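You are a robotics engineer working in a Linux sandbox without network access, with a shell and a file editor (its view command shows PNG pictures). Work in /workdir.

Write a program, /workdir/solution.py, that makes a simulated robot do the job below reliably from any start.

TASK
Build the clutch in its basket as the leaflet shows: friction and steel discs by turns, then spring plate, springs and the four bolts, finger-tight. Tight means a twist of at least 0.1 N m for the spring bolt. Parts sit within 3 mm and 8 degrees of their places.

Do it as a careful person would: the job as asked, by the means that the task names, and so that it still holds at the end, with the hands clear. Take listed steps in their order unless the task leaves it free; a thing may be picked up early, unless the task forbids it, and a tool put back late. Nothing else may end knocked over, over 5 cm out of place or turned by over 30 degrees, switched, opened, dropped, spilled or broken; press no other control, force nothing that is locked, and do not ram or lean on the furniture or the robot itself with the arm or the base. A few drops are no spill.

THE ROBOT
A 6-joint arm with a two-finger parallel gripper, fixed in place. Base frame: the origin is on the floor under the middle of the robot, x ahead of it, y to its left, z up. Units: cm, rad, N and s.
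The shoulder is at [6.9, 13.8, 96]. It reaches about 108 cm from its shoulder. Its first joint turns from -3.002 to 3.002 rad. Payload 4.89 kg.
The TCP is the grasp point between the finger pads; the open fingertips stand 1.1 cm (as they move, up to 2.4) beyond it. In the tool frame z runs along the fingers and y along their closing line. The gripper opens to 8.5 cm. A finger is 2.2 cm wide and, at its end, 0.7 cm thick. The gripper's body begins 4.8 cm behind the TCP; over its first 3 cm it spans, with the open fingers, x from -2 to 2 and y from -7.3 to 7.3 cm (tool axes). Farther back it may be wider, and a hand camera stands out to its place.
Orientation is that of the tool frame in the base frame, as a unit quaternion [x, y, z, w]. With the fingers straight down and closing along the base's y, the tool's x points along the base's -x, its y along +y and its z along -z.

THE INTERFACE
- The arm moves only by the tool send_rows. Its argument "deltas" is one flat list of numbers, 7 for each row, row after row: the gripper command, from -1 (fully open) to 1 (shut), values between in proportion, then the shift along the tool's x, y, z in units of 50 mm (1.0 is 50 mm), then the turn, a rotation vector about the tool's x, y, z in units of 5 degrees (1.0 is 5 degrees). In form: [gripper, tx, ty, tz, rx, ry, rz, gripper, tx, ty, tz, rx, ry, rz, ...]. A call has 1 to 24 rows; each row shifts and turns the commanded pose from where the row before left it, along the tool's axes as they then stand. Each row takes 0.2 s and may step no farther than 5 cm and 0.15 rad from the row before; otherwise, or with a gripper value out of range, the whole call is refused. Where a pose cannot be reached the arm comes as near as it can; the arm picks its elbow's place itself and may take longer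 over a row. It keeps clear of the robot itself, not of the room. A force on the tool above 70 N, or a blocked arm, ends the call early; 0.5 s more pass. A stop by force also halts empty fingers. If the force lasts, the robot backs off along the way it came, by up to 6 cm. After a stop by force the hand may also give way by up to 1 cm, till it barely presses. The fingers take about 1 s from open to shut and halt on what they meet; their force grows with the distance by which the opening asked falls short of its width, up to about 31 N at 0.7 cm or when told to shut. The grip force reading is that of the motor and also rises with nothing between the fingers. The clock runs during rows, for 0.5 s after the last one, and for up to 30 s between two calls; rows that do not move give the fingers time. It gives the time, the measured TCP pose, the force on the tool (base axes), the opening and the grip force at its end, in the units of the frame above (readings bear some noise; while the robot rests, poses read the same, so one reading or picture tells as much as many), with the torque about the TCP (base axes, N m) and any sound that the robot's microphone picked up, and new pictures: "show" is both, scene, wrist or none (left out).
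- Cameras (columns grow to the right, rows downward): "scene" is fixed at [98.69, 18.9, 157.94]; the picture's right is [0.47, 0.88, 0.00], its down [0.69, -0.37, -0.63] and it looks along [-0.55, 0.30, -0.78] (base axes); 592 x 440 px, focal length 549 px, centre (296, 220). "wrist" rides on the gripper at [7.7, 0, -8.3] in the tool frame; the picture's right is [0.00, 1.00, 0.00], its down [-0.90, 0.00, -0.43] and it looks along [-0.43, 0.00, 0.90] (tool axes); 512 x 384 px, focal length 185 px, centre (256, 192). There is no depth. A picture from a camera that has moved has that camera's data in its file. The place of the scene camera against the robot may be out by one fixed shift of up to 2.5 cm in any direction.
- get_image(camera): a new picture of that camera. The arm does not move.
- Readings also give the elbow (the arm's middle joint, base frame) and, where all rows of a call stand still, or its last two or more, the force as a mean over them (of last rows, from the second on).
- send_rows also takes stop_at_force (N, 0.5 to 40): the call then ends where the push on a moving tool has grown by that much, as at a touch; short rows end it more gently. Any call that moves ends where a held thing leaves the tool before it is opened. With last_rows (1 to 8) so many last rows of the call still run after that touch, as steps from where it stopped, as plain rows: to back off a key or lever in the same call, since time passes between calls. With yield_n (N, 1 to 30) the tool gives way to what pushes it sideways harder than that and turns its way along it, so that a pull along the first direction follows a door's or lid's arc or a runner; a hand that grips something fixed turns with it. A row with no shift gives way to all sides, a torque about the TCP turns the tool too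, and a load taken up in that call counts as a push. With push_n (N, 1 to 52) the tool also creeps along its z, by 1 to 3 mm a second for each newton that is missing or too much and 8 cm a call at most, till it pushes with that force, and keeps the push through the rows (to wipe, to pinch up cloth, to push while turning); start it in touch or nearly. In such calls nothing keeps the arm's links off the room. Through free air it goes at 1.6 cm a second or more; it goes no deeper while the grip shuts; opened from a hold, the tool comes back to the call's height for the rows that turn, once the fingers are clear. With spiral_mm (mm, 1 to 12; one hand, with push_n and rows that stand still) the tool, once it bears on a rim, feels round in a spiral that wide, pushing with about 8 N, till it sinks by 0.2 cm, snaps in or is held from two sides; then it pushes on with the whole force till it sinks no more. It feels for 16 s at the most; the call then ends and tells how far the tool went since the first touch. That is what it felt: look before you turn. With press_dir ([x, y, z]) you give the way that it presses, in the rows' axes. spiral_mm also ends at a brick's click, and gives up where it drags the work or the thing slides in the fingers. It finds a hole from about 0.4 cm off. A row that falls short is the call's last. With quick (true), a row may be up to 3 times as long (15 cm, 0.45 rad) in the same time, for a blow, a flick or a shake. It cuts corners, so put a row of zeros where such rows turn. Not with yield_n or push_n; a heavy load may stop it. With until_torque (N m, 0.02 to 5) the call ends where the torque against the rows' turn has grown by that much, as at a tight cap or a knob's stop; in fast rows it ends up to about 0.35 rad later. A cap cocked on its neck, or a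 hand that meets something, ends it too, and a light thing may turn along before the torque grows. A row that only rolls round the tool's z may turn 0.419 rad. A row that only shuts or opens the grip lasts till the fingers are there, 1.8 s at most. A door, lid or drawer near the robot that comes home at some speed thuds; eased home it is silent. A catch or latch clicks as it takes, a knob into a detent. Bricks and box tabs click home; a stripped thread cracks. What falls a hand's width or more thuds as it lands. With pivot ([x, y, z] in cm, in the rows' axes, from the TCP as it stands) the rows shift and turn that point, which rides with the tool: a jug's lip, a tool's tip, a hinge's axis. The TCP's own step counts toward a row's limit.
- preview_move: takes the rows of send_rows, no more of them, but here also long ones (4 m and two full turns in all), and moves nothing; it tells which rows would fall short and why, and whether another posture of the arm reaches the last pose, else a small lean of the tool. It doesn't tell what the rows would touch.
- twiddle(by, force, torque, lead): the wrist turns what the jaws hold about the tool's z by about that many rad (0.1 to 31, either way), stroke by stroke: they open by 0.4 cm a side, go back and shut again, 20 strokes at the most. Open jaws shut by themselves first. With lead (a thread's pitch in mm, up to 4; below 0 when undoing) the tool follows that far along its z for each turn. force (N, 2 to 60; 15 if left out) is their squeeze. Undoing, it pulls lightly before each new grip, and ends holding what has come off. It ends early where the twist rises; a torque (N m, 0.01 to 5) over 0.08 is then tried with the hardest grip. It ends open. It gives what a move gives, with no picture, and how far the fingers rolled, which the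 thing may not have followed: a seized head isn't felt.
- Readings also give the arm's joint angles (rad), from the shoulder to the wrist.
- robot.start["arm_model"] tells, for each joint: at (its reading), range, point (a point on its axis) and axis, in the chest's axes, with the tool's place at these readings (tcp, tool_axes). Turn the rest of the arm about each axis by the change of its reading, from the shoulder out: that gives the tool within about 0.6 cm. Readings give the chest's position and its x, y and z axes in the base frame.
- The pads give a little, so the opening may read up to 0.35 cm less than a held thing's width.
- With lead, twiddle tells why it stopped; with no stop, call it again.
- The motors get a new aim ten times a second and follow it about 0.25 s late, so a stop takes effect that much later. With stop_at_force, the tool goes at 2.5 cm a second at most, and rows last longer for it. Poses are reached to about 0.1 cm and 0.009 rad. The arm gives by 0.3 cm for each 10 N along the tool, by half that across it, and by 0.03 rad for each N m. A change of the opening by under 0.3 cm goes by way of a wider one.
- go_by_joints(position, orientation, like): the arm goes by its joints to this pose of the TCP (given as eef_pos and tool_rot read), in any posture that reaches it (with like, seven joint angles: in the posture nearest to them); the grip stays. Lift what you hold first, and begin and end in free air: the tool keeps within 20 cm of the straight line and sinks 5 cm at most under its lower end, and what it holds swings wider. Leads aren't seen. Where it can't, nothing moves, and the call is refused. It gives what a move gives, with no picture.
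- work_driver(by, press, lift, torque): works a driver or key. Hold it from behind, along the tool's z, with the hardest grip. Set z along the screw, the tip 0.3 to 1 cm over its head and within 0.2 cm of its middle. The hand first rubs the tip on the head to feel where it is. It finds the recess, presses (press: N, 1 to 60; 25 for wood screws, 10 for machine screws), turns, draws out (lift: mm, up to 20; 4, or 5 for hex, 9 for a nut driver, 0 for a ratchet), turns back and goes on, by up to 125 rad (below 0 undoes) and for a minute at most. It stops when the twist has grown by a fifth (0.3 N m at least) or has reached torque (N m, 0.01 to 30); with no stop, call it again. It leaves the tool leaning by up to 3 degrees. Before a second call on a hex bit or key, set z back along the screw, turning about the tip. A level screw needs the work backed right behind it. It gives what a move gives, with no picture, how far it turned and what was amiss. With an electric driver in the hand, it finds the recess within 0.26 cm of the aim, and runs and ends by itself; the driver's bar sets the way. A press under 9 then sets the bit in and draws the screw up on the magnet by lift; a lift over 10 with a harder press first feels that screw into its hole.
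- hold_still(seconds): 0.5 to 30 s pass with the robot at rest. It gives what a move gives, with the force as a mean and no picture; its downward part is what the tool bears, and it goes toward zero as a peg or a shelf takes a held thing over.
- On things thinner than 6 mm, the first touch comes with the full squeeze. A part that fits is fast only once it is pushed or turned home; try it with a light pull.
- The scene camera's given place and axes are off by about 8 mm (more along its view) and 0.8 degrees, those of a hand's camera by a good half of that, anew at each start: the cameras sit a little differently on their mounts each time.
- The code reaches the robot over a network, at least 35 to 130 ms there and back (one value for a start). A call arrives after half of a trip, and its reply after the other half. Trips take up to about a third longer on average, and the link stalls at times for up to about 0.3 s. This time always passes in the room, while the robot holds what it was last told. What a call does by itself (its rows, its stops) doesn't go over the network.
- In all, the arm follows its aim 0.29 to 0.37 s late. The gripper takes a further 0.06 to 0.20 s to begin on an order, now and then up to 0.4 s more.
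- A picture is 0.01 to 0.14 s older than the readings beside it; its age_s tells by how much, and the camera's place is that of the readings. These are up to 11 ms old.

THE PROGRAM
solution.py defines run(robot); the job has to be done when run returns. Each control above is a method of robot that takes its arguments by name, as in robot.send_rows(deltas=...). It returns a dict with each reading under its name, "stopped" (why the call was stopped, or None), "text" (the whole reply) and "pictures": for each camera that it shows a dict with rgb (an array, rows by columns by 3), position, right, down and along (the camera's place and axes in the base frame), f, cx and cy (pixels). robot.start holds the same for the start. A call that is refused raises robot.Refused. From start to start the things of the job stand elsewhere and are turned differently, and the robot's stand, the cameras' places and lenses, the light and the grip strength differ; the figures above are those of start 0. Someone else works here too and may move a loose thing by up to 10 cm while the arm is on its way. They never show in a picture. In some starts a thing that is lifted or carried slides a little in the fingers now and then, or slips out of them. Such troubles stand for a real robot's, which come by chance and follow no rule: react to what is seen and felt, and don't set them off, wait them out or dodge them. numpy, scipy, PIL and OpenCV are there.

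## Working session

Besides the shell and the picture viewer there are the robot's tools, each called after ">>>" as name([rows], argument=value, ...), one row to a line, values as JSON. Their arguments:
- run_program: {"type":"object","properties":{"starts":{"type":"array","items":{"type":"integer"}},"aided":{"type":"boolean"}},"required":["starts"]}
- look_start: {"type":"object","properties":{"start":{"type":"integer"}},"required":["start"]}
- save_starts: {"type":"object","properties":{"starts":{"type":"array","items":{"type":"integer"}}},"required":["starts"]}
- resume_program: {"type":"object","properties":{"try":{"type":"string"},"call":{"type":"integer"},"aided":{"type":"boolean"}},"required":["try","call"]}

Start 0 reads:
time: 0.0
eef_pos: [62.56, 9.77, 104.47]
tool_rot: [0.001, 1.0, 0.0, 0.0]
force: [-0.1, -0.2, 1.0]
wrist_torque: [0.02, 0.02, -0.01]
gripper_width: 8.53
grasp_force: 0.1
joint angles: [-0.065, 0.182, 0.0, 1.623, 1.805, 1.571, -0.063]
elbow: [13.8, 0.07, 137.83]
chest position: [0.01, -0.0, 96.01]
chest axes: [[1.0, -0.0004, 0.0], [0.0004, 1.0, 0.0], [0.0, 0.0, 1.0]]
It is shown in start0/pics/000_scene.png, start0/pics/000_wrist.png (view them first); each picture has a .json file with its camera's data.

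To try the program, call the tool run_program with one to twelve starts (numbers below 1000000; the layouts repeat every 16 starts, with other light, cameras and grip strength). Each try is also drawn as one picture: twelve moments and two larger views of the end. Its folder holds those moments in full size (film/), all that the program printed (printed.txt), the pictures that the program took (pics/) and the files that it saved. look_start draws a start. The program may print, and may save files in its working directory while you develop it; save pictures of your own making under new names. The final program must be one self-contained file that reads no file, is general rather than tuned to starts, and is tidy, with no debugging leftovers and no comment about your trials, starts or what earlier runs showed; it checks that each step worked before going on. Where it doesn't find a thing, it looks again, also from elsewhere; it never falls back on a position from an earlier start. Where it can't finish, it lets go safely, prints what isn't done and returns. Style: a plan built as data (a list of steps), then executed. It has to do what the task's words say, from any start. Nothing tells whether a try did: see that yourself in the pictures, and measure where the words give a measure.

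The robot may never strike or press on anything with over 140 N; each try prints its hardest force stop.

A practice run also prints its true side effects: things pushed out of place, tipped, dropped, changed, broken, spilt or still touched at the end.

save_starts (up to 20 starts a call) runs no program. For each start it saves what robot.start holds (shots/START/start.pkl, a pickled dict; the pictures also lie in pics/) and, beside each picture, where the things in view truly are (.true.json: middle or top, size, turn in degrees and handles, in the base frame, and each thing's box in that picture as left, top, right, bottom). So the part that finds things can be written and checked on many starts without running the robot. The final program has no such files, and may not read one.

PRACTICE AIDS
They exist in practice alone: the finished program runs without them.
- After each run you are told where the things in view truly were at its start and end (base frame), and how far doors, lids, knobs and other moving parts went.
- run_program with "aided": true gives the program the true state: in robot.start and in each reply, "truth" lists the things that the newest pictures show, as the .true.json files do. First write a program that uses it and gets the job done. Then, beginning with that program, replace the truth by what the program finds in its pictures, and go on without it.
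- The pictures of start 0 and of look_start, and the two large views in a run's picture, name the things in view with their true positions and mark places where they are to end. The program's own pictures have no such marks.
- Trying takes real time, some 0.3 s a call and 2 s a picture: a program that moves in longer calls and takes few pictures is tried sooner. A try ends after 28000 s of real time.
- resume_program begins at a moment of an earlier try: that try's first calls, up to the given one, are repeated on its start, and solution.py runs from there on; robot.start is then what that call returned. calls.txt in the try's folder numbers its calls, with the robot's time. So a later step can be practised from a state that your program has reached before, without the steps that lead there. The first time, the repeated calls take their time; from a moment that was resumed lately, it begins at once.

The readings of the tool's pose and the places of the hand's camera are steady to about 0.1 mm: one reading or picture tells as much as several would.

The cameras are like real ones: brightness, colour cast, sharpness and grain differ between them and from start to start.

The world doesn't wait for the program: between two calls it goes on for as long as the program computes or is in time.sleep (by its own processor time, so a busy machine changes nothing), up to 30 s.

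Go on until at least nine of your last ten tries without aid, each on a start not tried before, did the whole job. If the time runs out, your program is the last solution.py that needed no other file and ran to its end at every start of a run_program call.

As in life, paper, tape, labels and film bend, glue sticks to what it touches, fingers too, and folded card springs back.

```bash
cd /workdir; ls -laR . | head -50; cat start0/pics/*.json; nproc; free -g; python3 -c "import cv2, scipy, numpy; print(cv2.__version__, scipy.__version__, numpy.__version__)"
```

```text
.:
total 16
drwxr-xr-x  4 agent agent 4096 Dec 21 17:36 .
drwxr-xr-x 22 root  root  4096 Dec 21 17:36 ..
drwxr-xr-x  2 agent agent 4096 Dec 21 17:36 pics
drwxr-xr-x  3 agent agent 4096 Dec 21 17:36 start0

./pics:
total 8
drwxr-xr-x 2 agent agent 4096 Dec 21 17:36 .
drwxr-xr-x 4 agent agent 4096 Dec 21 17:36 ..

./start0:
total 12
drwxr-xr-x 3 agent agent 4096 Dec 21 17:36 .
drwxr-xr-x 4 agent agent 4096 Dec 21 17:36 ..
drwxr-xr-x 2 agent agent 4096 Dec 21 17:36 pics

./start0/pics:
total 704
drwxr-xr-x 2 agent agent   4096 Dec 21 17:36 .
drwxr-xr-x 3 agent agent   4096 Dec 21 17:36 ..
-rw-r--r-- 1 agent agent    192 Jan  1  1970 000_scene.json
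-rw-r--r-- 1 agent agent 448419 Jan  1  1970 000_scene.png
-rw-r--r-- 1 agent agent    188 Jan  1  1970 000_wrist.json
-rw-r--r-- 1 agent agent 252179 Jan  1  1970 000_wrist.png
{"position": [98.69, 18.9, 157.94], "right": [0.4745, 0.8803, 0.0], "down": [0.686, -0.3698, -0.6266], "along": [-0.5516, 0.2973, -0.7793], "f": 549.0, "cx": 296.0, "cy": 220.0, "age_s": 0.12}{"position": [54.78, 9.7, 112.75], "right": [0.0009, 1.0, 0.0001], "down": [0.9029, -0.0008, 0.43], "along": [0.43, -0.0003, -0.9029], "f": 185.0, "cx": 256.0, "cy": 192.0, "age_s": 0.121}2
               total        used        free      shared  buff/cache   available
Mem:               3           0           3           0           0           3
Swap:              0           0           0
4.12.0 1.16.1 2.3.5
```

View /workdir/start0/pics/000_scene.png

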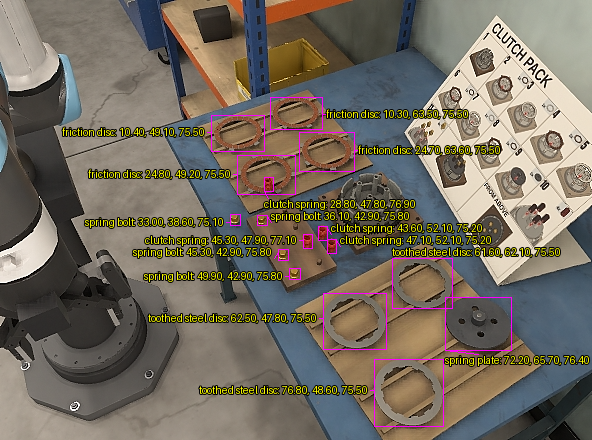

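View /workdir/start0/pics/000_wrist.png

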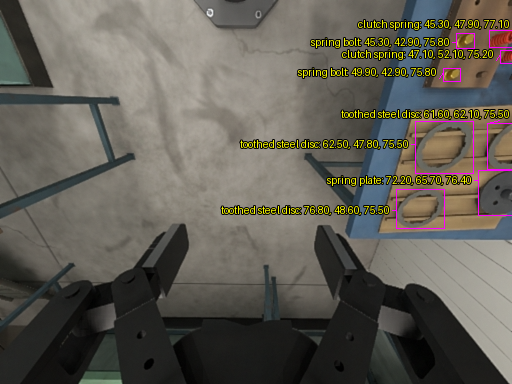

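>>> save_starts(starts=[0,1,2,3,4,5,6,7,8,9,10,11,12,13,14,15])

```text
shots/0: start.pkl, pics/000_scene.true.json, pics/000_wrist.true.json
shots/1: start.pkl, pics/000_scene.true.json, pics/000_wrist.true.json
shots/2: start.pkl, pics/000_scene.true.json, pics/000_wrist.true.json
shots/3: start.pkl, pics/000_scene.true.json, pics/000_wrist.true.json
shots/4: start.pkl, pics/000_scene.true.json, pics/000_wrist.true.json
shots/5: start.pkl, pics/000_scene.true.json, pics/000_wrist.true.json
shots/6: start.pkl, pics/000_scene.true.json, pics/000_wrist.true.json
shots/7: start.pkl, pics/000_scene.true.json, pics/000_wrist.true.json
shots/8: start.pkl, pics/000_scene.true.json, pics/000_wrist.true.json
shots/9: start.pkl, pics/000_scene.true.json, pics/000_wrist.true.json
shots/10: start.pkl, pics/000_scene.true.json, pics/000_wrist.true.json
shots/11: start.pkl, pics/000_scene.true.json, pics/000_wrist.true.json
shots/12: start.pkl, pics/000_scene.true.json, pics/000_wrist.true.json
shots/13: start.pkl, pics/000_scene.true.json, pics/000_wrist.true.json
shots/14: start.pkl, pics/000_scene.true.json, pics/000_wrist.true.json
shots/15: start.pkl, pics/000_scene.true.json, pics/000_wrist.true.json
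```

```bash
cd /workdir; ls -R shots | head -30; cat shots/0/pics/*.true.json
```

```text
shots:
0
1
10
11
12
13
14
15
2
3
4
5
6
7
8
9

shots/0:
pics
start.pkl

shots/0/pics:
000_scene.json
000_scene.png
000_scene.true.json
000_wrist.json
000_wrist.png
000_wrist.true.json

{"time_s": 0.0, "things": [{"name": "friction disc", "centre": [24.8, 49.2, 75.5], "size": [11.9, 10.9, 0.3], "yaw": 0.0, "tilt": 0, "foot_top_z": [75.4, 75.7], "box": [237, 155, 295, 194]}, {"name": "toothed steel disc", "centre": [62.5, 47.8, 75.5], "size": [10.4, 10.2, 0.2], "yaw": 10.0, "tilt": 0, "foot_top_z": [75.4, 75.6], "box": [323, 293, 386, 349]}, {"name": "friction disc", "centre": [10.4, 49.1, 75.5], "size": [11.9, 10.9, 0.3], "yaw": 22.0, "tilt": 0, "foot_top_z": [75.4, 75.7], "box": [211, 115, 264, 151]}, {"name": "toothed steel disc", "centre": [76.8, 48.6, 75.5], "size": [10.4, 10.2, 0.2], "yaw": 24.0, "tilt": 0, "foot_top_z": [75.4, 75.6], "box": [374, 359, 443, 426]}, {"name": "friction disc", "centre": [24.7, 63.6, 75.5], "size": [11.9, 10.9, 0.3], "yaw": 44.0, "tilt": 0, "foot_top_z": [75.4, 75.7], "box": [299, 132, 354, 171]}, {"name": "toothed steel disc", "centre": [61.6, 62.1, 75.5], "size": [10.4, 10.2, 0.2], "yaw": 38.0, "tilt": 0, "foot_top_z": [75.4, 75.6], "box": [392, 258, 452, 308]}, {"name": "friction disc", "centre": [10.3, 63.5, 75.5], "size": [11.9, 10.9, 0.3], "yaw": 66.0, "tilt": 0, "foot_top_z": [75.4, 75.7], "box": [270, 97, 322, 129]}, {"name": "spring plate", "centre": [72.2, 65.7, 76.4], "size": [10.4, 10.4, 2.1], "yaw": -76.0, "tilt": 9, "foot_top_z": [74.5, 78.4], "box": [445, 297, 511, 350]}, {"name": "clutch spring", "centre": [28.8, 47.8, 76.9], "size": [1.7, 1.6, 2.5], "yaw": 132.0, "tilt": 0, "foot_top_z": [75.7, 78.2], "box": [264, 177, 273, 191]}, {"name":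 "clutch spring", "centre": [43.6, 52.1, 75.2], "size": [1.7, 1.6, 2.5], "yaw": -164.0, "tilt": 0, "foot_top_z": [74.0, 76.5], "box": [318, 226, 327, 240]}, {"name": "clutch spring", "centre": [45.3, 47.9, 77.1], "size": [1.7, 1.6, 2.5], "yaw": 0.0, "tilt": 0, "foot_top_z": [75.9, 78.4], "box": [303, 234, 312, 248]}, {"name": "clutch spring", "centre": [47.1, 52.1, 75.2], "size": [1.7, 1.6, 2.5], "yaw": 164.0, "tilt": 0, "foot_top_z": [74.0, 76.5], "box": [327, 239, 336, 253]}, {"name": "spring bolt", "centre": [36.1, 42.9, 75.8], "size": [1.9, 1.9, 2.3], "yaw": 0.0, "tilt": 0, "foot_top_z": [74.7, 77.0], "box": [257, 215, 267, 225]}, {"name": "spring bolt", "centre": [33.0, 38.6, 75.1], "size": [1.9, 1.9, 2.3], "yaw": 26.0, "tilt": 0, "foot_top_z": [74.0, 76.3], "box": [230, 214, 240, 225]}, {"name": "spring bolt", "centre": [45.3, 42.9, 75.8], "size": [1.9, 1.9, 2.3], "yaw": 0.0, "tilt": 0, "foot_top_z": [74.7, 77.0], "box": [278, 249, 288, 260]}, {"name": "spring bolt", "centre": [49.9, 42.9, 75.8], "size": [1.9, 1.9, 2.3], "yaw": 0.0, "tilt": 0, "foot_top_z": [74.7, 77.0], "box": [289, 268, 300, 279]}]}{"time_s": 0.0, "things": [{"name": "friction disc", "centre": [24.8, 49.2, 75.5], "size": [11.9, 10.9, 0.3], "yaw": 0.0, "tilt": 0, "foot_top_z": [75.4, 75.7]}, {"name": "toothed steel disc", "centre": [62.5, 47.8, 75.5], "size": [10.4, 10.2, 0.2], "yaw": 10.0, "tilt": 0, "foot_top_z": [75.4, 75.6], "box": [415, 121, 473, 173]}, {"name": "friction disc", "centre": [10.4, 49.1, 75.5], "size": [11.9, 10.9, 0.3], "yaw": 22.0, "tilt": 0, "foot_top_z": [75.4, 75.7]}, {"name": "toothed steel disc", "centre": [76.8, 48.6, 75.5], "size": [10.4, 10.2, 0.2], "yaw": 24.0, "tilt": 0, "foot_top_z": [75.4, 75.6], "box": [396, 189, 444, 228]}, {"name": "friction disc", "centre": [24.7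, 63.6, 75.5], "size": [11.9, 10.9, 0.3], "yaw": 44.0, "tilt": 0, "foot_top_z": [75.4, 75.7]}, {"name": "toothed steel disc", "centre": [61.6, 62.1, 75.5], "size": [10.4, 10.2, 0.2], "yaw": 38.0, "tilt": 0, "foot_top_z": [75.4, 75.6], "box": [487, 123, 512, 169]}, {"name": "friction disc", "centre": [10.3, 63.5, 75.5], "size": [11.9, 10.9, 0.3], "yaw": 66.0, "tilt": 0, "foot_top_z": [75.4, 75.7]}, {"name": "spring plate", "centre": [72.2, 65.7, 76.4], "size": [10.4, 10.4, 2.1], "yaw": -76.0, "tilt": 9, "foot_top_z": [74.5, 78.4], "box": [478, 170, 512, 215]}, {"name": "clutch spring", "centre": [28.8, 47.8, 76.9], "size": [1.7, 1.6, 2.5], "yaw": 132.0, "tilt": 0, "foot_top_z": [75.7, 78.2]}, {"name": "clutch spring", "centre": [43.6, 52.1, 75.2], "size": [1.7, 1.6, 2.5], "yaw": -164.0, "tilt": 0, "foot_top_z": [74.0, 76.5]}, {"name": "clutch spring", "centre": [45.3, 47.9, 77.1], "size": [1.7, 1.6, 2.5], "yaw": 0.0, "tilt": 0, "foot_top_z": [75.9, 78.4], "box": [489, 30, 512, 47]}, {"name": "clutch spring", "centre": [47.1, 52.1, 75.2], "size": [1.7, 1.6, 2.5], "yaw": 164.0, "tilt": 0, "foot_top_z": [74.0, 76.5], "box": [500, 50, 512, 63]}, {"name": "spring bolt", "centre": [36.1, 42.9, 75.8], "size": [1.9, 1.9, 2.3], "yaw": 0.0, "tilt": 0, "foot_top_z": [74.7, 77.0]}, {"name": "spring bolt", "centre": [33.0, 38.6, 75.1], "size": [1.9, 1.9, 2.3], "yaw": 26.0, "tilt": 0, "foot_top_z": [74.0, 76.3]}, {"name": "spring bolt", "centre": [45.3, 42.9, 75.8], "size": [1.9, 1.9, 2.3], "yaw": 0.0, "tilt": 0, "foot_top_z": [74.7, 77.0], "box": [456, 33, 474, 48]}, {"name": "spring bolt", "centre": [49.9, 42.9, 75.8], "size": [1.9, 1.9, 2.3], "yaw": 0.0, "tilt": 0, "foot_top_z": [74.7, 77.0], "box": [443, 68, 460, 81]}]}
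```

```bash
cd /workdir; python3 -c "
import pickle, json
from PIL import Image
d=pickle.load(open('shots/0/start.pkl','rb'))
for k,v in d.items():
    if k!='pictures': print(k, v)
for g in range(4):
    im=Image.new('RGB',(592*2,440*2))
    for i in range(4):
        im.paste(Image.open(f'shots/{g*4+i}/pics/000_scene.png'),((i%2)*592,(i//2)*440))
    im.save(f'm{g}.png')
for s in range(16):
    d=pickle.load(open(f'shots/{s}/start.pkl','rb'))
    print(s, d['eef_pos'], d['tool_rot'], {k:(v['position'],v['along'],v['f']) for k,v in d['pictures'].items()})
"
```

```text
stopped None
text time: 0.0
eef_pos: [62.56, 9.77, 104.47]
tool_rot: [0.001, 1.0, 0.0, 0.0]
force: [-0.1, -0.2, 1.0]
wrist_torque: [0.02, 0.02, -0.01]
gripper_width: 8.53
grasp_force: 0.1
joint angles: [-0.065, 0.182, 0.0, 1.623, 1.805, 1.571, -0.063]
elbow: [13.8, 0.07, 137.83]
chest position: [0.01, -0.0, 96.01]
chest axes: [[1.0, -0.0004, 0.0], [0.0004, 1.0, 0.0], [0.0, 0.0, 1.0]]
time 0.0
eef_pos [62.56, 9.77, 104.47]
tool_rot [0.001, 1.0, 0.0, 0.0]
force [-0.1, -0.2, 1.0]
wrist_torque [0.02, 0.02, -0.01]
gripper_width 8.53
grasp_force 0.1
joint angles [-0.065, 0.182, 0.0, 1.623, 1.805, 1.571, -0.063]
elbow [13.8, 0.07, 137.83]
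chest position [0.01, -0.0, 96.01]
chest axes [[1.0, -0.0004, 0.0], [0.0004, 1.0, 0.0], [0.0, 0.0, 1.0]]
arm_model {'at': [-0.06405, 0.18204, 0.0, 1.62351, 1.80502, 1.57115, -0.06336], 'range': [[-2.96706, 2.96706], [-1.65806, 1.95477], [0.0, 0.0], [0.03491, 2.86234], [-1.15192, 4.76475], [-2.96706, 2.96706], [-3.05433, 3.05433]], 'point': [[6.0, 0.0, 0.0], [6.88, 13.77, 0.0], [6.88, 13.77, 0.0], [13.72, 0.21, 41.8], [51.77, -2.23, 32.68], [52.58, 10.44, 32.68], [62.56, 9.8, 22.68]], 'axis': [[0.0, 0.0, 1.0], [0.064, 0.9979, 0.0], [0.0, 0.0, 0.0], [0.064, 0.9979, 0.0], [-0.064, -0.9979, 0.0], [-0.998, 0.064, 0.0004], [-0.0005, -0.0003, -1.0]], 'slides': [False, False, False, False, False, False, False], 'tcp': [62.55, 9.79, 8.47], 'tool_axes': [[-1.0, 0.0008, 0.0005], [0.0008, 1.0, -0.0003], [-0.0005, -0.0003, -1.0]]}
0 [62.56, 9.77, 104.47] [0.001, 1.0, 0.0, 0.0] {'scene': (array([ 98.69,  18.9 , 157.94]), array([-0.5516,  0.2973, -0.7793]), 549.0), 'wrist': (array([ 54.78,   9.7 , 112.75]), array([ 4.300e-01, -3.000e-04, -9.029e-01]), 185.0)}
1 [49.38, -13.91, 102.65] [0.0, 1.0, 0.0, 0.0] {'scene': (array([ 76.49, -31.85, 162.4 ]), array([-0.1395,  0.5011, -0.8541]), 493.2), 'wrist': (array([ 41.84, -13.87, 110.94]), array([ 0.4307, -0.0025, -0.9025]), 185.0)}
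2 [55.55, 7.27, 106.8] [0.0, 1.0, 0.0, 0.0] {'scene': (array([ 78.02, -38.91, 155.79]), array([-0.094 ,  0.6193, -0.7795]), 511.9), 'wrist': (array([ 47.94,   7.41, 115.08]), array([ 0.4312, -0.002 , -0.9022]), 185.0)}
3 [49.03, 17.55, 112.0] [0.0, 1.0, 0.0, 0.0] {'scene': (array([-34.15,  44.75, 164.25]), array([ 0.7396, -0.1806, -0.6484]), 604.4), 'wrist': (array([ 41.27,  17.39, 120.28]), array([ 4.314e-01,  3.000e-04, -9.021e-01]), 185.0)}
4 [39.41, 30.22, 107.21] [0.0, 1.0, 0.0, 0.0] {'scene': (array([101.71,  39.9 , 165.49]), array([-0.5393,  0.1776, -0.8232]), 536.0), 'wrist': (array([ 31.79,  30.36, 115.49]), array([ 4.299e-01,  1.000e-04, -9.029e-01]), 185.0)}
5 [35.92, 26.17, 109.16] [0.0, 1.0, 0.0, 0.0] {'scene': (array([-27.15,  33.34, 142.35]), array([ 0.7004,  0.2681, -0.6615]), 461.7), 'wrist': (array([ 28.14,  26.09, 117.44]), array([ 0.4301, -0.0013, -0.9028]), 185.0)}
6 [39.75, 23.28, 101.96] [0.0, 1.0, 0.0, 0.0] {'scene': (array([-24.79,  31.65, 157.77]), array([ 0.5955,  0.2797, -0.7531]), 476.7), 'wrist': (array([ 31.95,  23.27, 110.23]), array([ 4.303e-01, -4.000e-04, -9.026e-01]), 185.0)}
7 [53.61, 16.34, 105.61] [0.0, 1.0, 0.002, -0.001] {'scene': (array([100.04,  13.04, 143.36]), array([-0.6435,  0.4673, -0.6062]), 549.9), 'wrist': (array([ 46.08,  16.32, 113.91]), array([ 0.4298,  0.0039, -0.903 ]), 185.0)}
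8 [6.15, 44.77, 107.24] [0.0, 1.0, 0.0, 0.0] {'scene': (array([117.21, -26.91, 158.73]), array([-0.5749,  0.6063, -0.5494]), 604.4), 'wrist': (array([ -1.49,  44.87, 115.55]), array([ 4.313e-01,  1.000e-04, -9.022e-01]), 185.0)}
9 [50.75, 21.46, 104.44] [0.0, 1.0, 0.0, 0.0] {'scene': (array([107.5 ,  16.18, 189.28]), array([-0.4779,  0.3062, -0.8234]), 604.4), 'wrist': (array([ 42.91,  21.4 , 112.71]), array([ 4.314e-01,  8.000e-04, -9.022e-01]), 185.0)}
10 [60.07, 15.14, 111.34] [0.0, 1.0, 0.0, 0.0] {'scene': (array([ 97.45,   0.63, 148.18]), array([-0.514 ,  0.6032, -0.6099]), 604.4), 'wrist': (array([ 52.65,  15.08, 118.79]), array([ 0.4314, -0.0014, -0.9021]), 185.0)}
11 [53.01, 18.1, 106.12] [0.0, 1.0, 0.0, 0.0] {'scene': (array([ 85.43,  21.19, 158.91]), array([-0.515 ,  0.372 , -0.7722]), 552.5), 'wrist': (array([ 45.21,  18.  , 114.39]), array([ 4.308e-01,  3.000e-04, -9.024e-01]), 185.0)}
12 [53.61, 29.82, 107.1] [-0.001, 1.0, 0.0, 0.001] {'scene': (array([-23.25,  23.93, 142.75]), array([ 0.6653,  0.3327, -0.6683]), 457.8), 'wrist': (array([ 45.74,  29.72, 115.38]), array([ 4.307e-01,  1.000e-04, -9.025e-01]), 185.0)}
13 [46.34, 34.97, 108.6] [0.0, 1.0, 0.0, 0.0] {'scene': (array([ 99.81,  33.63, 157.19]), array([-0.5978,  0.2432, -0.7639]), 554.1), 'wrist': (array([ 38.76,  34.94, 116.87]), array([ 4.321e-01,  6.000e-04, -9.018e-01]), 185.0)}
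14 [-11.04, 46.67, 111.02] [0.001, 1.0, 0.001, 0.0] {'scene': (array([ 81.13,  11.1 , 153.74]), array([-0.5081,  0.4711, -0.721 ]), 471.2), 'wrist': (array([-18.61,  46.69, 119.31]), array([ 4.299e-01,  7.000e-04, -9.029e-01]), 185.0)}
15 [36.65, 33.72, 105.1] [0.001, 1.0, 0.0, 0.0] {'scene': (array([120.08,  40.06, 143.17]), array([-0.7502,  0.1063, -0.6526]), 504.4), 'wrist': (array([ 28.91,  33.84, 113.37]), array([ 4.305e-01, -4.000e-04, -9.025e-01]), 185.0)}
```

View /workdir/m0.png

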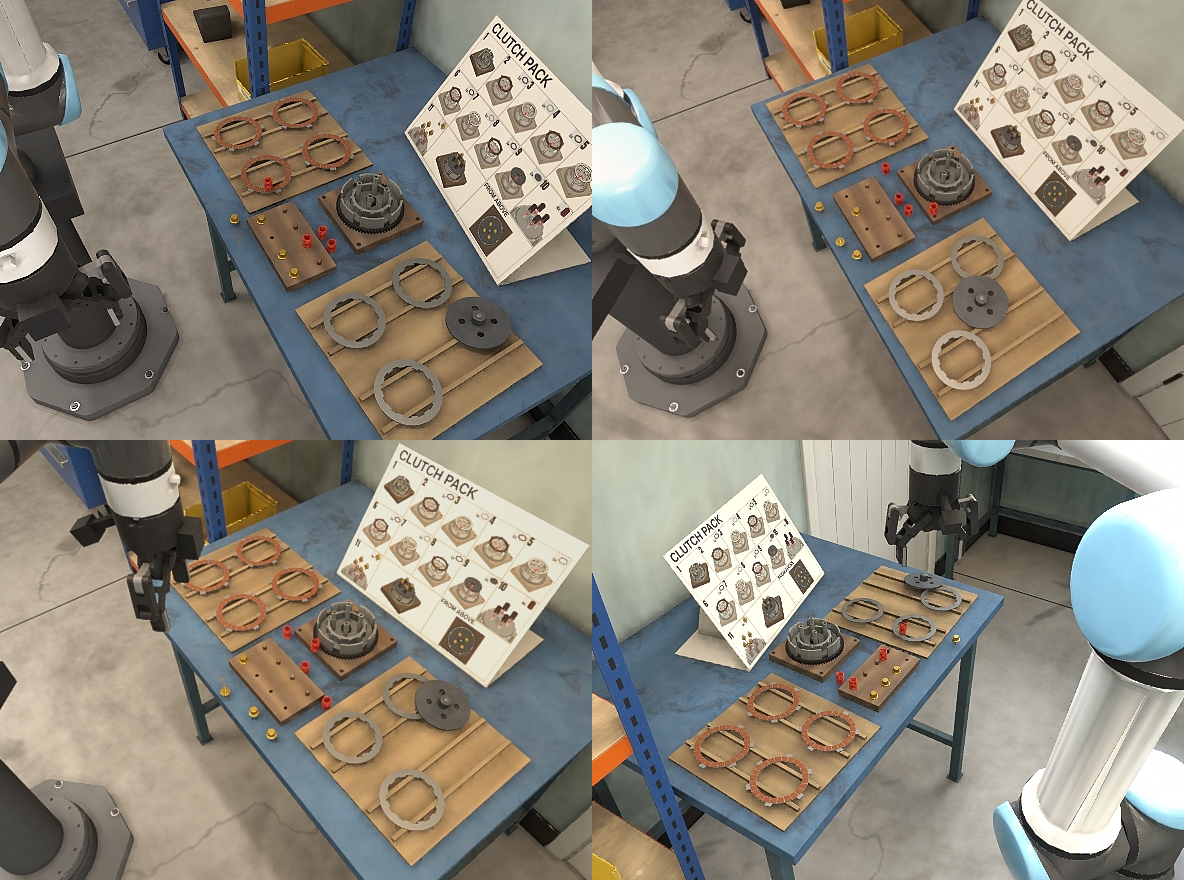

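View /workdir/m1.png

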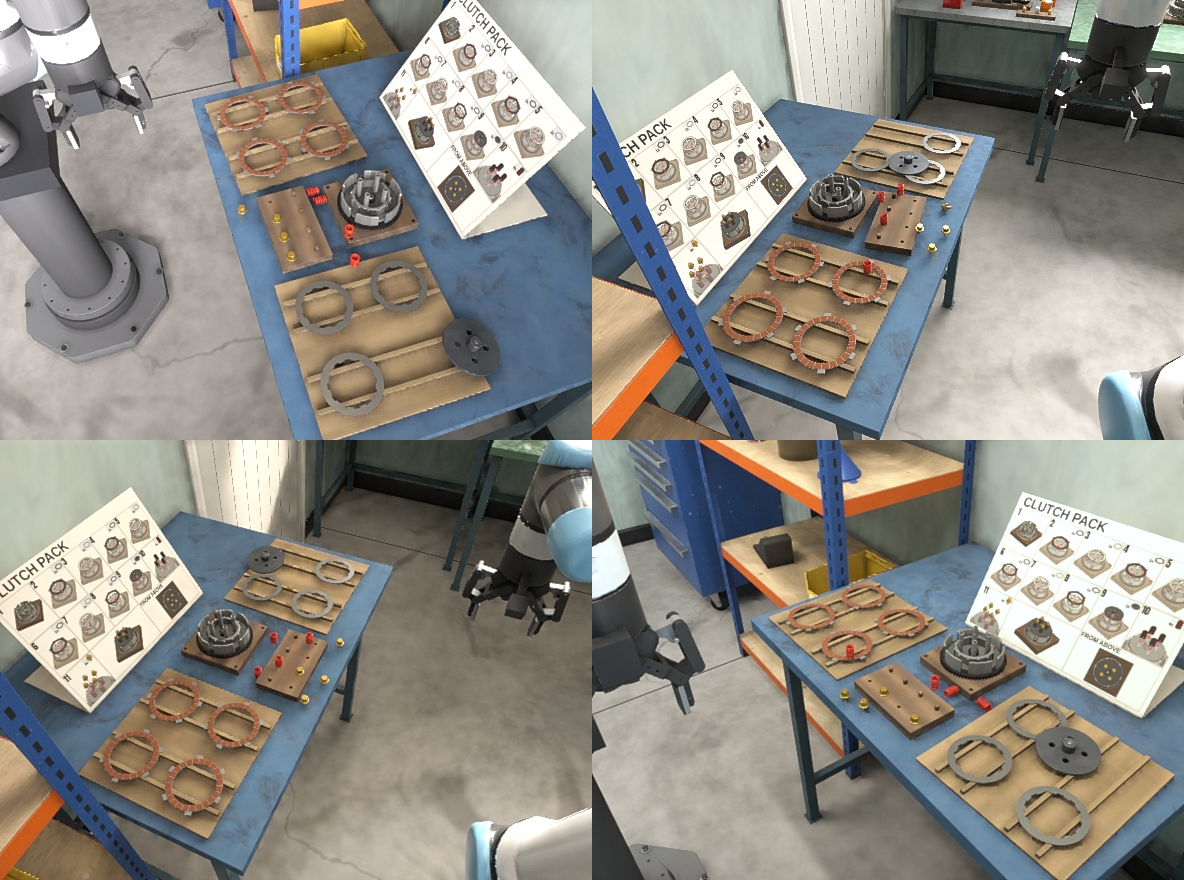

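View /workdir/m2.png

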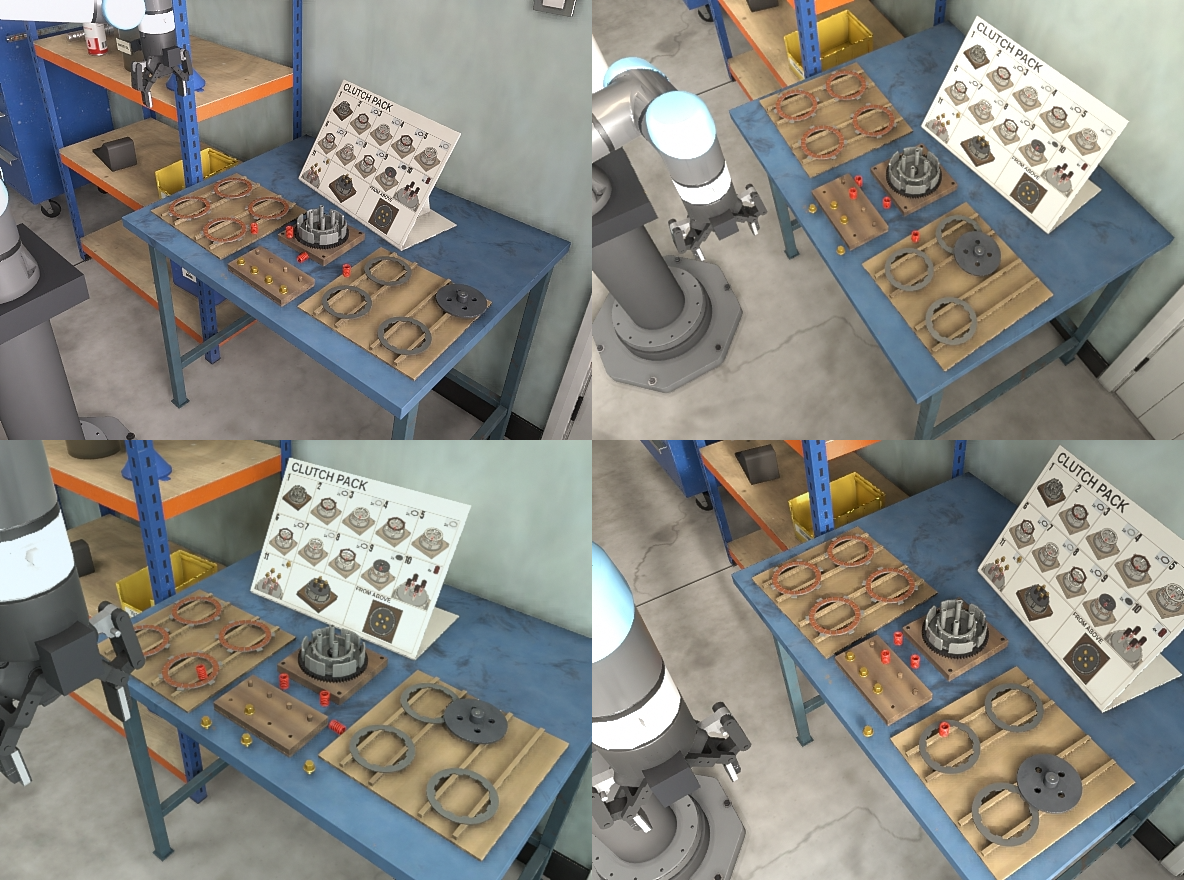

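View /workdir/m3.png

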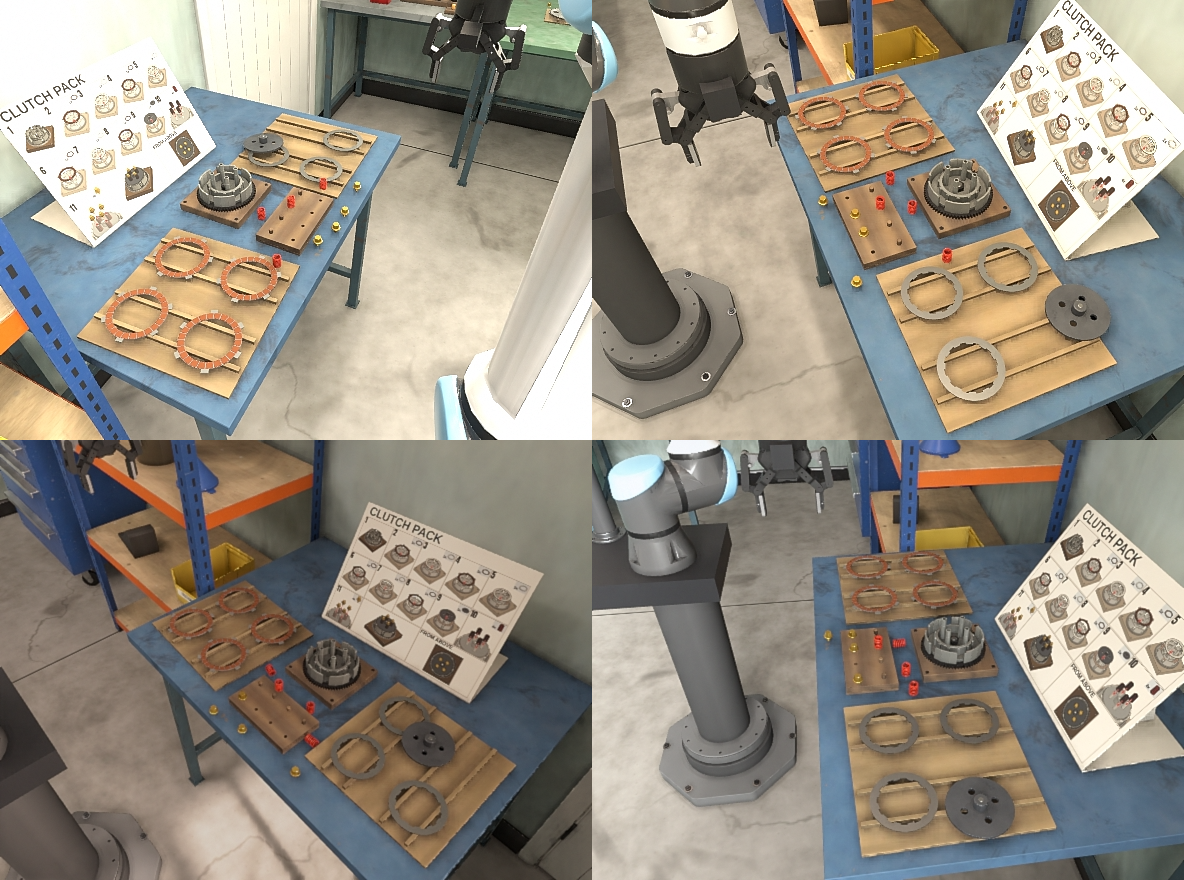

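```bash
cd /workdir; python3 -c "
import json
for s in range(16):
    t=json.load(open(f'shots/{s}/pics/000_scene.true.json'))['things']
    print('--',s, len(t))
    print('  F',[(*x['centre'],x['yaw'],x['tilt']) for x in t if 'friction' in x['name']])
    print('  S',[(*x['centre'],x['yaw'],x['tilt']) for x in t if 'steel' in x['name']])
    print('  P',[(*x['centre'],x['yaw'],x['tilt']) for x in t if 'plate' in x['name']])
    print('  sp',[(*x['centre'],x['yaw'],x['tilt']) for x in t if 'clutch spring' in x['name']])
    print('  b',[(*x['centre'],x['yaw'],x['tilt']) for x in t if 'bolt' in x['name']])
    print('  ',set(k for x in t for k in x)-{'name','centre','size','yaw','tilt','foot_top_z','box'}, set(x['name'] for x in t)-{'friction disc','toothed steel disc','spring plate','clutch spring','spring bolt'})
"
```

```text
-- 0 16
  F [(24.8, 49.2, 75.5, 0.0, 0), (10.4, 49.1, 75.5, 22.0, 0), (24.7, 63.6, 75.5, 44.0, 0), (10.3, 63.5, 75.5, 66.0, 0)]
  S [(62.5, 47.8, 75.5, 10.0, 0), (76.8, 48.6, 75.5, 24.0, 0), (61.6, 62.1, 75.5, 38.0, 0)]
  P [(72.2, 65.7, 76.4, -76.0, 9)]
  sp [(28.8, 47.8, 76.9, 132.0, 0), (43.6, 52.1, 75.2, -164.0, 0), (45.3, 47.9, 77.1, 0.0, 0), (47.1, 52.1, 75.2, 164.0, 0)]
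  b [(36.1, 42.9, 75.8, 0.0, 0), (33.0, 38.6, 75.1, 26.0, 0), (45.3, 42.9, 75.8, 0.0, 0), (49.9, 42.9, 75.8, 0.0, 0)]
   set() set()
-- 1 16
  F [(44.8, 33.9, 75.5, -45.0, 0), (34.6, 44.1, 75.5, -23.0, 0), (55.0, 44.0, 75.5, -1.0, 0), (44.9, 54.2, 75.5, 21.0, 0)]
  S [(71.9, 4.9, 75.5, -36.0, 0), (82.5, -4.9, 75.5, -22.0, 0), (81.6, 15.5, 75.5, -8.0, 0)]
  P [(83.8, 6.6, 76.6, 97.0, 1)]
  sp [(58.3, 32.2, 75.2, -13.0, 0), (63.1, 25.1, 75.2, -11.0, 0), (65.8, 22.9, 75.2, 50.0, 0), (70.9, 23.4, 77.2, -115.0, 0)]
  b [(47.5, 18.8, 75.1, 122.0, 0), (55.6, 19.2, 75.8, -45.0, 0), (54.3, 12.2, 75.1, 4.0, 180), (58.5, 10.0, 75.1, 175.0, 0)]
   set() set()
-- 2 16
  F [(56.1, 35.6, 75.5, -45.0, 0), (45.9, 45.7, 75.5, -23.0, 0), (66.2, 45.8, 75.5, -1.0, 0), (56.0, 55.9, 75.5, 21.0, 0)]
  S [(81.6, 8.7, 75.5, -37.0, 0), (91.9, -1.4, 75.5, -23.0, 0), (91.7, 19.0, 75.5, -10.0, 0)]
  P [(97.5, 17.5, 76.5, -44.0, 10)]
  sp [(66.6, 31.5, 75.2, 122.0, 0), (72.8, 27.2, 77.2, 87.0, 0), (71.4, 22.8, 75.2, -119.0, 0), (76.4, 15.2, 75.2, 138.0, 0)]
  b [(59.4, 22.5, 75.8, -45.0, 0), (57.3, 15.3, 75.1, -90.0, 180), (63.6, 11.4, 75.1, 67.0, 0), (67.5, 7.3, 75.1, -37.0, 0)]
   set() set()
-- 3 16
  F [(49.0, 36.5, 75.5, -48.0, 0), (39.2, 47.2, 75.5, -26.0, 0), (59.6, 46.2, 75.5, -4.0, 0), (49.9, 56.9, 75.5, 18.0, 0)]
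  S [(77.0, 11.4, 75.5, -37.0, 0), (87.1, 1.6, 75.5, -31.0, 0), (86.9, 21.8, 75.5, -9.0, 0)]
  P [(96.1, 3.4, 76.3, 170.0, 12)]
  sp [(59.4, 29.6, 77.1, -45.0, 0), (63.9, 31.6, 75.2, 167.0, 0), (67.1, 21.3, 77.1, 47.0, 0), (75.7, 14.5, 76.8, 37.0, 11)]
  b [(55.9, 26.0, 75.8, -45.0, 0), (59.1, 22.8, 75.8, -45.0, 0), (62.4, 19.5, 75.8, -45.0, 0), (70.5, 3.2, 75.1, -64.0, 0)]
   set() set()
-- 4 16
  F [(23.7, 56.0, 75.5, 3.0, 0), (9.4, 55.2, 75.5, 25.0, 0), (22.9, 70.4, 75.5, 47.0, 0), (8.5, 69.6, 75.5, 69.0, 0)]
  S [(61.4, 56.7, 75.5, 6.0, 0), (75.8, 56.5, 75.5, 20.0, 0), (61.6, 71.1, 75.5, 34.0, 0)]
  P [(76.2, 78.2, 76.4, -156.0, 15)]
  sp [(35.5, 63.4, 74.8, 1.0, 90), (38.1, 64.2, 74.8, -180.0, 90), (48.7, 66.3, 77.2, -87.0, 0), (54.3, 65.4, 75.8, -49.0, 0)]
  b [(35.9, 48.2, 75.1, -142.0, 0), (40.7, 54.1, 75.8, 1.0, 0), (45.3, 54.2, 75.8, 1.0, 0), (49.9, 54.3, 75.8, 1.0, 0)]
   set() set()
-- 5 16
  F [(23.8, 58.9, 75.5, -1.0, 0), (9.4, 59.1, 75.5, 21.0, 0), (24.0, 73.3, 75.5, 43.0, 0), (9.6, 73.5, 75.5, 65.0, 0)]
  S [(62.6, 58.2, 75.5, 7.0, 0), (76.9, 57.9, 75.5, 20.0, 0), (62.8, 72.7, 75.5, 29.0, 0)]
  P [(64.3, 63.1, 76.6, 17.0, 0)]
  sp [(26.9, 58.5, 76.6, -130.0, 0), (40.5, 60.4, 77.1, 7.0, 0), (47.4, 63.8, 77.1, -38.0, 0), (51.5, 60.6, 77.1, -39.0, 0)]
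  b [(37.3, 48.6, 75.1, -146.0, 0), (41.5, 52.7, 75.8, -44.0, 6), (43.6, 47.4, 75.1, -23.0, 0), (51.7, 49.3, 75.0, 140.0, 110)]
   set() set()
-- 6 16
  F [(18.1, 64.7, 75.5, -1.0, 0), (3.7, 65.0, 75.5, 21.0, 0), (18.4, 79.1, 75.5, 43.0, 0), (4.0, 79.4, 75.5, 65.0, 0)]
  S [(57.6, 64.2, 75.5, 5.0, 0), (72.0, 63.6, 75.5, 19.0, 0), (58.2, 78.6, 75.5, 33.0, 0)]
  P [(68.7, 82.8, 76.3, 74.0, 8)]
  sp [(32.3, 66.4, 75.2, 110.0, 0), (35.7, 62.9, 77.1, 0.0, 0), (43.2, 67.9, 75.2, -57.0, 0), (44.9, 59.5, 77.1, -24.0, 0)]
  b [(29.6, 54.0, 75.1, 119.0, 0), (35.7, 57.9, 75.8, 0.0, 0), (36.2, 52.2, 75.1, 166.0, 0), (47.9, 53.1, 75.1, 2.0, 0)]
   set() set()
-- 7 16
  F [(18.1, 61.1, 75.5, 1.0, 0), (3.7, 60.8, 75.5, 23.0, 0), (17.8, 75.5, 75.5, 45.0, 0), (3.4, 75.2, 75.5, 67.0, 0)]
  S [(57.7, 61.1, 75.5, 10.0, 0), (72.1, 61.9, 75.5, 24.0, 0), (56.9, 75.5, 75.5, 38.0, 0)]
  P [(65.3, 73.6, 76.6, -14.0, 2)]
  sp [(22.0, 59.4, 76.9, 6.0, 0), (38.3, 68.0, 75.2, -94.0, 0), (41.9, 69.0, 74.8, 178.0, 90), (48.1, 71.4, 74.8, -93.0, 90)]
  b [(31.1, 52.3, 75.1, 126.0, 0), (35.7, 57.9, 75.8, 0.0, 0), (35.5, 53.6, 75.1, -46.0, 0), (44.9, 57.9, 75.8, 0.0, 0)]
   set() set()
-- 8 16
  F [(19.5, 48.3, 75.5, -2.0, 0), (5.1, 48.7, 75.5, 20.0, 0), (19.9, 62.7, 75.5, 42.0, 0), (5.5, 63.1, 75.5, 64.0, 0)]
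  S [(58.1, 48.6, 75.5, 8.0, 0), (72.5, 48.8, 75.5, 22.0, 0), (57.9, 63.0, 75.5, 36.0, 0)]
  P [(75.0, 65.3, 76.4, -91.0, 0)]
  sp [(24.6, 53.3, 75.8, 24.0, 0), (33.3, 56.8, 77.2, -145.0, 0), (40.3, 53.9, 74.8, 179.0, 90), (51.6, 56.2, 75.8, -96.0, 0)]
  b [(32.7, 41.8, 75.8, -1.0, 0), (37.3, 41.7, 75.8, -1.0, 0), (41.9, 41.6, 75.8, -1.0, 0), (46.5, 41.5, 75.8, -1.0, 0)]
   set() set()
-- 9 16
  F [(17.4, 54.9, 75.5, -1.0, 0), (3.0, 55.2, 75.5, 21.0, 0), (17.7, 69.3, 75.5, 43.0, 0), (3.3, 69.6, 75.5, 65.0, 0)]
  S [(58.1, 53.6, 75.5, 10.0, 0), (72.5, 54.4, 75.5, 24.0, 0), (56.7, 67.8, 75.5, 42.0, 0)]
  P [(62.8, 68.3, 76.5, -81.0, 10)]
  sp [(32.1, 56.4, 75.2, -33.0, 0), (35.7, 52.9, 77.1, 0.0, 0), (40.8, 58.8, 75.2, -8.0, 0), (52.1, 59.1, 75.8, -71.0, 0)]
  b [(33.5, 43.5, 75.1, -46.0, 0), (35.7, 47.9, 75.8, 0.0, 0), (40.3, 47.9, 75.8, 0.0, 0), (46.4, 43.5, 75.1, 29.0, 0)]
   set() set()
-- 10 16
  F [(24.1, 54.2, 75.5, 0.0, 0), (9.7, 54.2, 75.5, 22.0, 0), (24.1, 68.6, 75.5, 44.0, 0), (9.7, 68.6, 75.5, 66.0, 0)]
  S [(62.6, 60.7, 75.5, 6.0, 0), (77.0, 60.3, 75.5, 20.0, 0), (63.0, 75.1, 75.5, 34.0, 0)]
  P [(71.1, 75.7, 76.6, 78.0, 2)]
  sp [(27.4, 54.1, 76.8, 21.0, 13), (39.4, 63.2, 75.2, -151.0, 0), (48.0, 64.3, 75.2, 87.0, 0), (53.9, 60.3, 74.8, 87.0, 90)]
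  b [(36.6, 46.6, 75.1, -14.0, 0), (40.7, 52.9, 75.8, 0.0, 0), (44.7, 48.0, 75.1, 164.0, 0), (56.3, 50.1, 75.1, -76.0, 0)]
   set() set()
-- 11 16
  F [(14.7, 56.5, 75.5, 3.0, 0), (0.3, 55.7, 75.5, 25.0, 0), (14.0, 70.9, 75.5, 47.0, 0), (-0.4, 70.1, 75.5, 69.0, 0)]
  S [(51.8, 56.3, 75.5, 5.0, 0), (66.2, 55.7, 75.5, 18.0, 0), (52.3, 70.7, 75.5, 33.0, 0)]
  P [(66.5, 65.0, 76.6, -137.0, 1)]
  sp [(27.0, 63.5, 75.2, -21.0, 0), (30.7, 57.9, 77.1, 0.0, 0), (33.6, 62.7, 75.2, -16.0, 0), (49.2, 57.1, 76.6, 29.0, 0)]
  b [(26.1, 52.9, 75.8, 0.0, 0), (30.7, 52.9, 75.8, 0.0, 0), (35.3, 52.9, 75.8, 0.0, 0), (41.3, 46.7, 75.1, 139.0, 0)]
   set() set()
-- 12 16
  F [(23.8, 56.0, 75.5, 4.0, 0), (9.4, 55.0, 75.5, 26.0, 0), (22.9, 70.3, 75.5, 48.0, 0), (8.5, 69.4, 75.5, 70.0, 0)]
  S [(61.3, 57.8, 75.5, 7.0, 0), (75.7, 57.8, 75.5, 21.0, 0), (61.3, 72.2, 75.5, 35.0, 0)]
  P [(65.2, 75.8, 76.6, 62.0, 6)]
  sp [(29.6, 53.2, 75.8, -48.0, 0), (40.9, 62.9, 75.2, 85.0, 0), (45.3, 57.9, 77.1, 0.0, 0), (55.7, 54.8, 75.8, -156.0, 0)]
  b [(43.8, 46.7, 75.1, 0.0, 0), (38.6, 48.5, 75.1, -83.0, 0), (49.3, 46.9, 75.1, -152.0, 0), (58.8, 47.6, 75.1, -87.0, 0)]
   set() set()
-- 13 16
  F [(19.2, 56.7, 75.5, 2.0, 0), (4.8, 56.2, 75.5, 24.0, 0), (18.6, 71.1, 75.5, 46.0, 0), (4.2, 70.6, 75.5, 68.0, 0)]
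  S [(56.1, 59.2, 75.5, 7.0, 0), (70.5, 59.1, 75.5, 21.0, 0), (56.2, 73.6, 75.5, 35.0, 0)]
  P [(68.4, 79.6, 76.4, -95.0, 0)]
  sp [(28.8, 62.7, 75.2, -114.0, 0), (35.7, 57.9, 77.1, 0.0, 0), (37.4, 63.7, 75.2, -22.0, 0), (50.5, 64.7, 75.8, 68.0, 0)]
  b [(29.7, 48.5, 75.1, -5.0, 0), (35.7, 52.9, 75.8, 0.0, 0), (40.3, 52.9, 75.8, 0.0, 0), (49.4, 48.2, 75.1, 172.0, 0)]
   set() set()
-- 14 16
  F [(12.7, 52.8, 75.5, -3.0, 0), (-1.7, 53.4, 75.5, 19.0, 0), (13.3, 67.1, 75.5, 41.0, 0), (-1.0, 67.8, 75.5, 63.0, 0)]
  S [(52.4, 55.6, 75.5, 7.0, 0), (66.8, 55.6, 75.5, 21.0, 0), (52.3, 70.0, 75.5, 35.0, 0)]
  P [(60.0, 67.8, 76.6, -26.0, 1)]
  sp [(23.4, 58.0, 74.8, -107.0, 90), (29.7, 55.1, 77.1, 6.0, 0), (37.6, 57.0, 75.2, 2.0, 0), (43.6, 51.6, 74.8, 91.0, 90)]
  b [(26.1, 47.9, 75.8, 0.0, 0), (24.6, 41.4, 75.1, 140.0, 0), (32.4, 42.8, 75.1, 90.0, 0), (46.9, 44.2, 75.1, -37.0, 0)]
   set() set()
-- 15 16
  F [(22.7, 49.1, 75.5, 1.0, 0), (8.3, 48.8, 75.5, 23.0, 0), (22.4, 63.5, 75.5, 45.0, 0), (8.0, 63.2, 75.5, 67.0, 0)]
  S [(62.6, 47.2, 75.5, 8.0, 0), (77.0, 47.5, 75.5, 22.0, 0), (62.3, 61.6, 75.5, 36.0, 0)]
  P [(79.6, 58.6, 76.4, 148.0, 0)]
  sp [(38.6, 52.5, 74.8, 1.0, 90), (40.7, 47.9, 77.1, 0.0, 0), (47.5, 52.6, 75.2, -150.0, 0), (52.9, 53.2, 75.2, -153.0, 0)]
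  b [(36.1, 42.9, 75.8, 0.0, 0), (40.7, 42.9, 75.8, 0.0, 0), (34.9, 37.9, 75.1, -111.0, 0), (49.9, 42.9, 75.8, 0.0, 0)]
   set() set()
```

>>> look_start(start=5)

```text
time: 0.0
eef_pos: [35.92, 26.17, 109.16]
tool_rot: [0.0, 1.0, 0.0, 0.0]
force: [1.0, 0.5, -0.4]
wrist_torque: [0.01, 0.0, -0.01]
gripper_width: 8.53
grasp_force: 0.1
joint angles: [0.375, -0.278, 0.0, 1.937, 1.66, 1.571, 0.375]
elbow: [-5.44, -3.58, 136.67]
chest position: [-0.0, -0.01, 95.99]
chest axes: [[1.0, 0.0, 0.0], [0.0, 1.0, 0.0], [0.0, 0.0, 1.0]]
pictures: runs/002_start5/pics/000_scene.png, runs/002_start5/pics/000_wrist.png
```

```bash
mkdir -p /workdir/dev; cd /workdir; cat > dev/base.py <<'EOF'
import math, pickle, time
import numpy as np
import cv2
from scipy.spatial.transform import Rotation as Rot

def down(yaw, tilt=0.0):
    """Tool axes: fingers down, camera side (tool x) towards the base direction yaw; tilt turns about tool y."""
    c, s = math.cos(yaw), math.sin(yaw)
    R = np.array([[c, s, 0], [s, -c, 0], [0, 0, -1.0]])
    return R @ Rot.from_rotvec([0, tilt, 0]).as_matrix()

class Arm:
    def __init__(self, robot):
        self.robot = robot
        self.r = robot.start
        self.g = -1.0
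        self.sync()
    def sync(self):
        self.p = np.array(self.r['eef_pos'], float)
        self.R = Rot.from_quat(self.r['tool_rot']).as_matrix()
    def rows(self, p, R, step=4.5, astep=0.14, n=None):
        p = np.array(p, float)
        rv = Rot.from_matrix(self.R.T @ R).as_rotvec()
        n = n or max(1, math.ceil(np.linalg.norm(p - self.p) / step), math.ceil(np.linalg.norm(rv) / astep))
        out = []
        Rk = self.R
        for k in range(n):
            out.append([self.g, *(Rk.T @ (p - self.p) / n / 5), *(rv / n / math.radians(5))])
            Rk = Rk @ Rot.from_rotvec(rv / n).as_matrix()
        return out
    def send(self, rows, **kw):
        for i in range(0, len(rows), 24):
            self.r = self.robot.send_rows(deltas=[float(v) for r in rows[i:i+24] for v in r], **kw)
            if self.r['stopped']:
                break
        return self.r
    def move(self, p, R=None, step=4.5, **kw):
        R = self.R if R is None else R
        r = self.send(self.rows(p, R, step), **kw)
        if r['stopped']:
            print('STOP', r['stopped']); self.sync()
        else:
            self.p, self.R = np.array(p, float), R
        return r
    def grip(self, w, n=1):
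        self.g = 1 - 2 * w / 8.5
        return self.send([[self.g, 0, 0, 0, 0, 0, 0]] * n)
    def snap(self, name, cam='wrist'):
        r = self.robot.get_image(camera=cam)
        pickle.dump((r, self.r), open(name + '.pkl', 'wb'))
        return r
EOF
cat dev/base.py > solution.py; cat >> solution.py <<'EOF'
def run(robot):
    a = Arm(robot)
    print(robot.start.keys())
    print(robot.start.get('truth'))
    def view(name, target, yaw, dist, pitch):
        # camera looks at target from dist, pitch = angle of view axis from straight down, towards -yaw side
        R = down(yaw, pitch + -0.4445)
        along = R @ np.array([-0.43, 0, 0.903])
        cam = np.array(target) - dist * along
        p = cam - R @ np.array([7.7, 0, -8.3])
        r = a.move(p, R)
        print(name, p, along, r['text'])
        a.snap(name)
    pi = math.pi
    a.move([45, 40, 105], down(1.5*pi))
    def view(name, p, yaw, tilt):
        r = a.move(p, down(yaw, tilt))
        print(name, p, r['text'])
        q = a.snap(name)
        print(q.keys(), q['text'])
    view('over', [43, 55, 105], 1.5*pi, 0.0)
    view('over2', [43, 55, 105], 1.5*pi, 0.44)
    view('leaf', [43, 68, 98], 1.5*pi, -0.4)
    view('b1', [43, 62, 90], 1.5*pi, 0.0)
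    view('b2', [43, 62, 85], 1.5*pi, 0.0)
    view('b3', [43, 64, 85], 1.5*pi, 0.44)
    a.move([43, 55, 95], down(1.5*pi))
    view('f1', [24.8, 52, 83], 1.5*pi, 0.0)
    a.move([24, 52, 92])
    view('blk', [43, 47, 84], 1.5*pi, 0.0)
    a.move([43, 50, 92])
    view('s1', [62.5, 50, 83], 1.5*pi, 0.0)
    view('p1', [72.2, 66, 83], 1.5*pi, 0.0)
EOF
```

```text
(no output)
```

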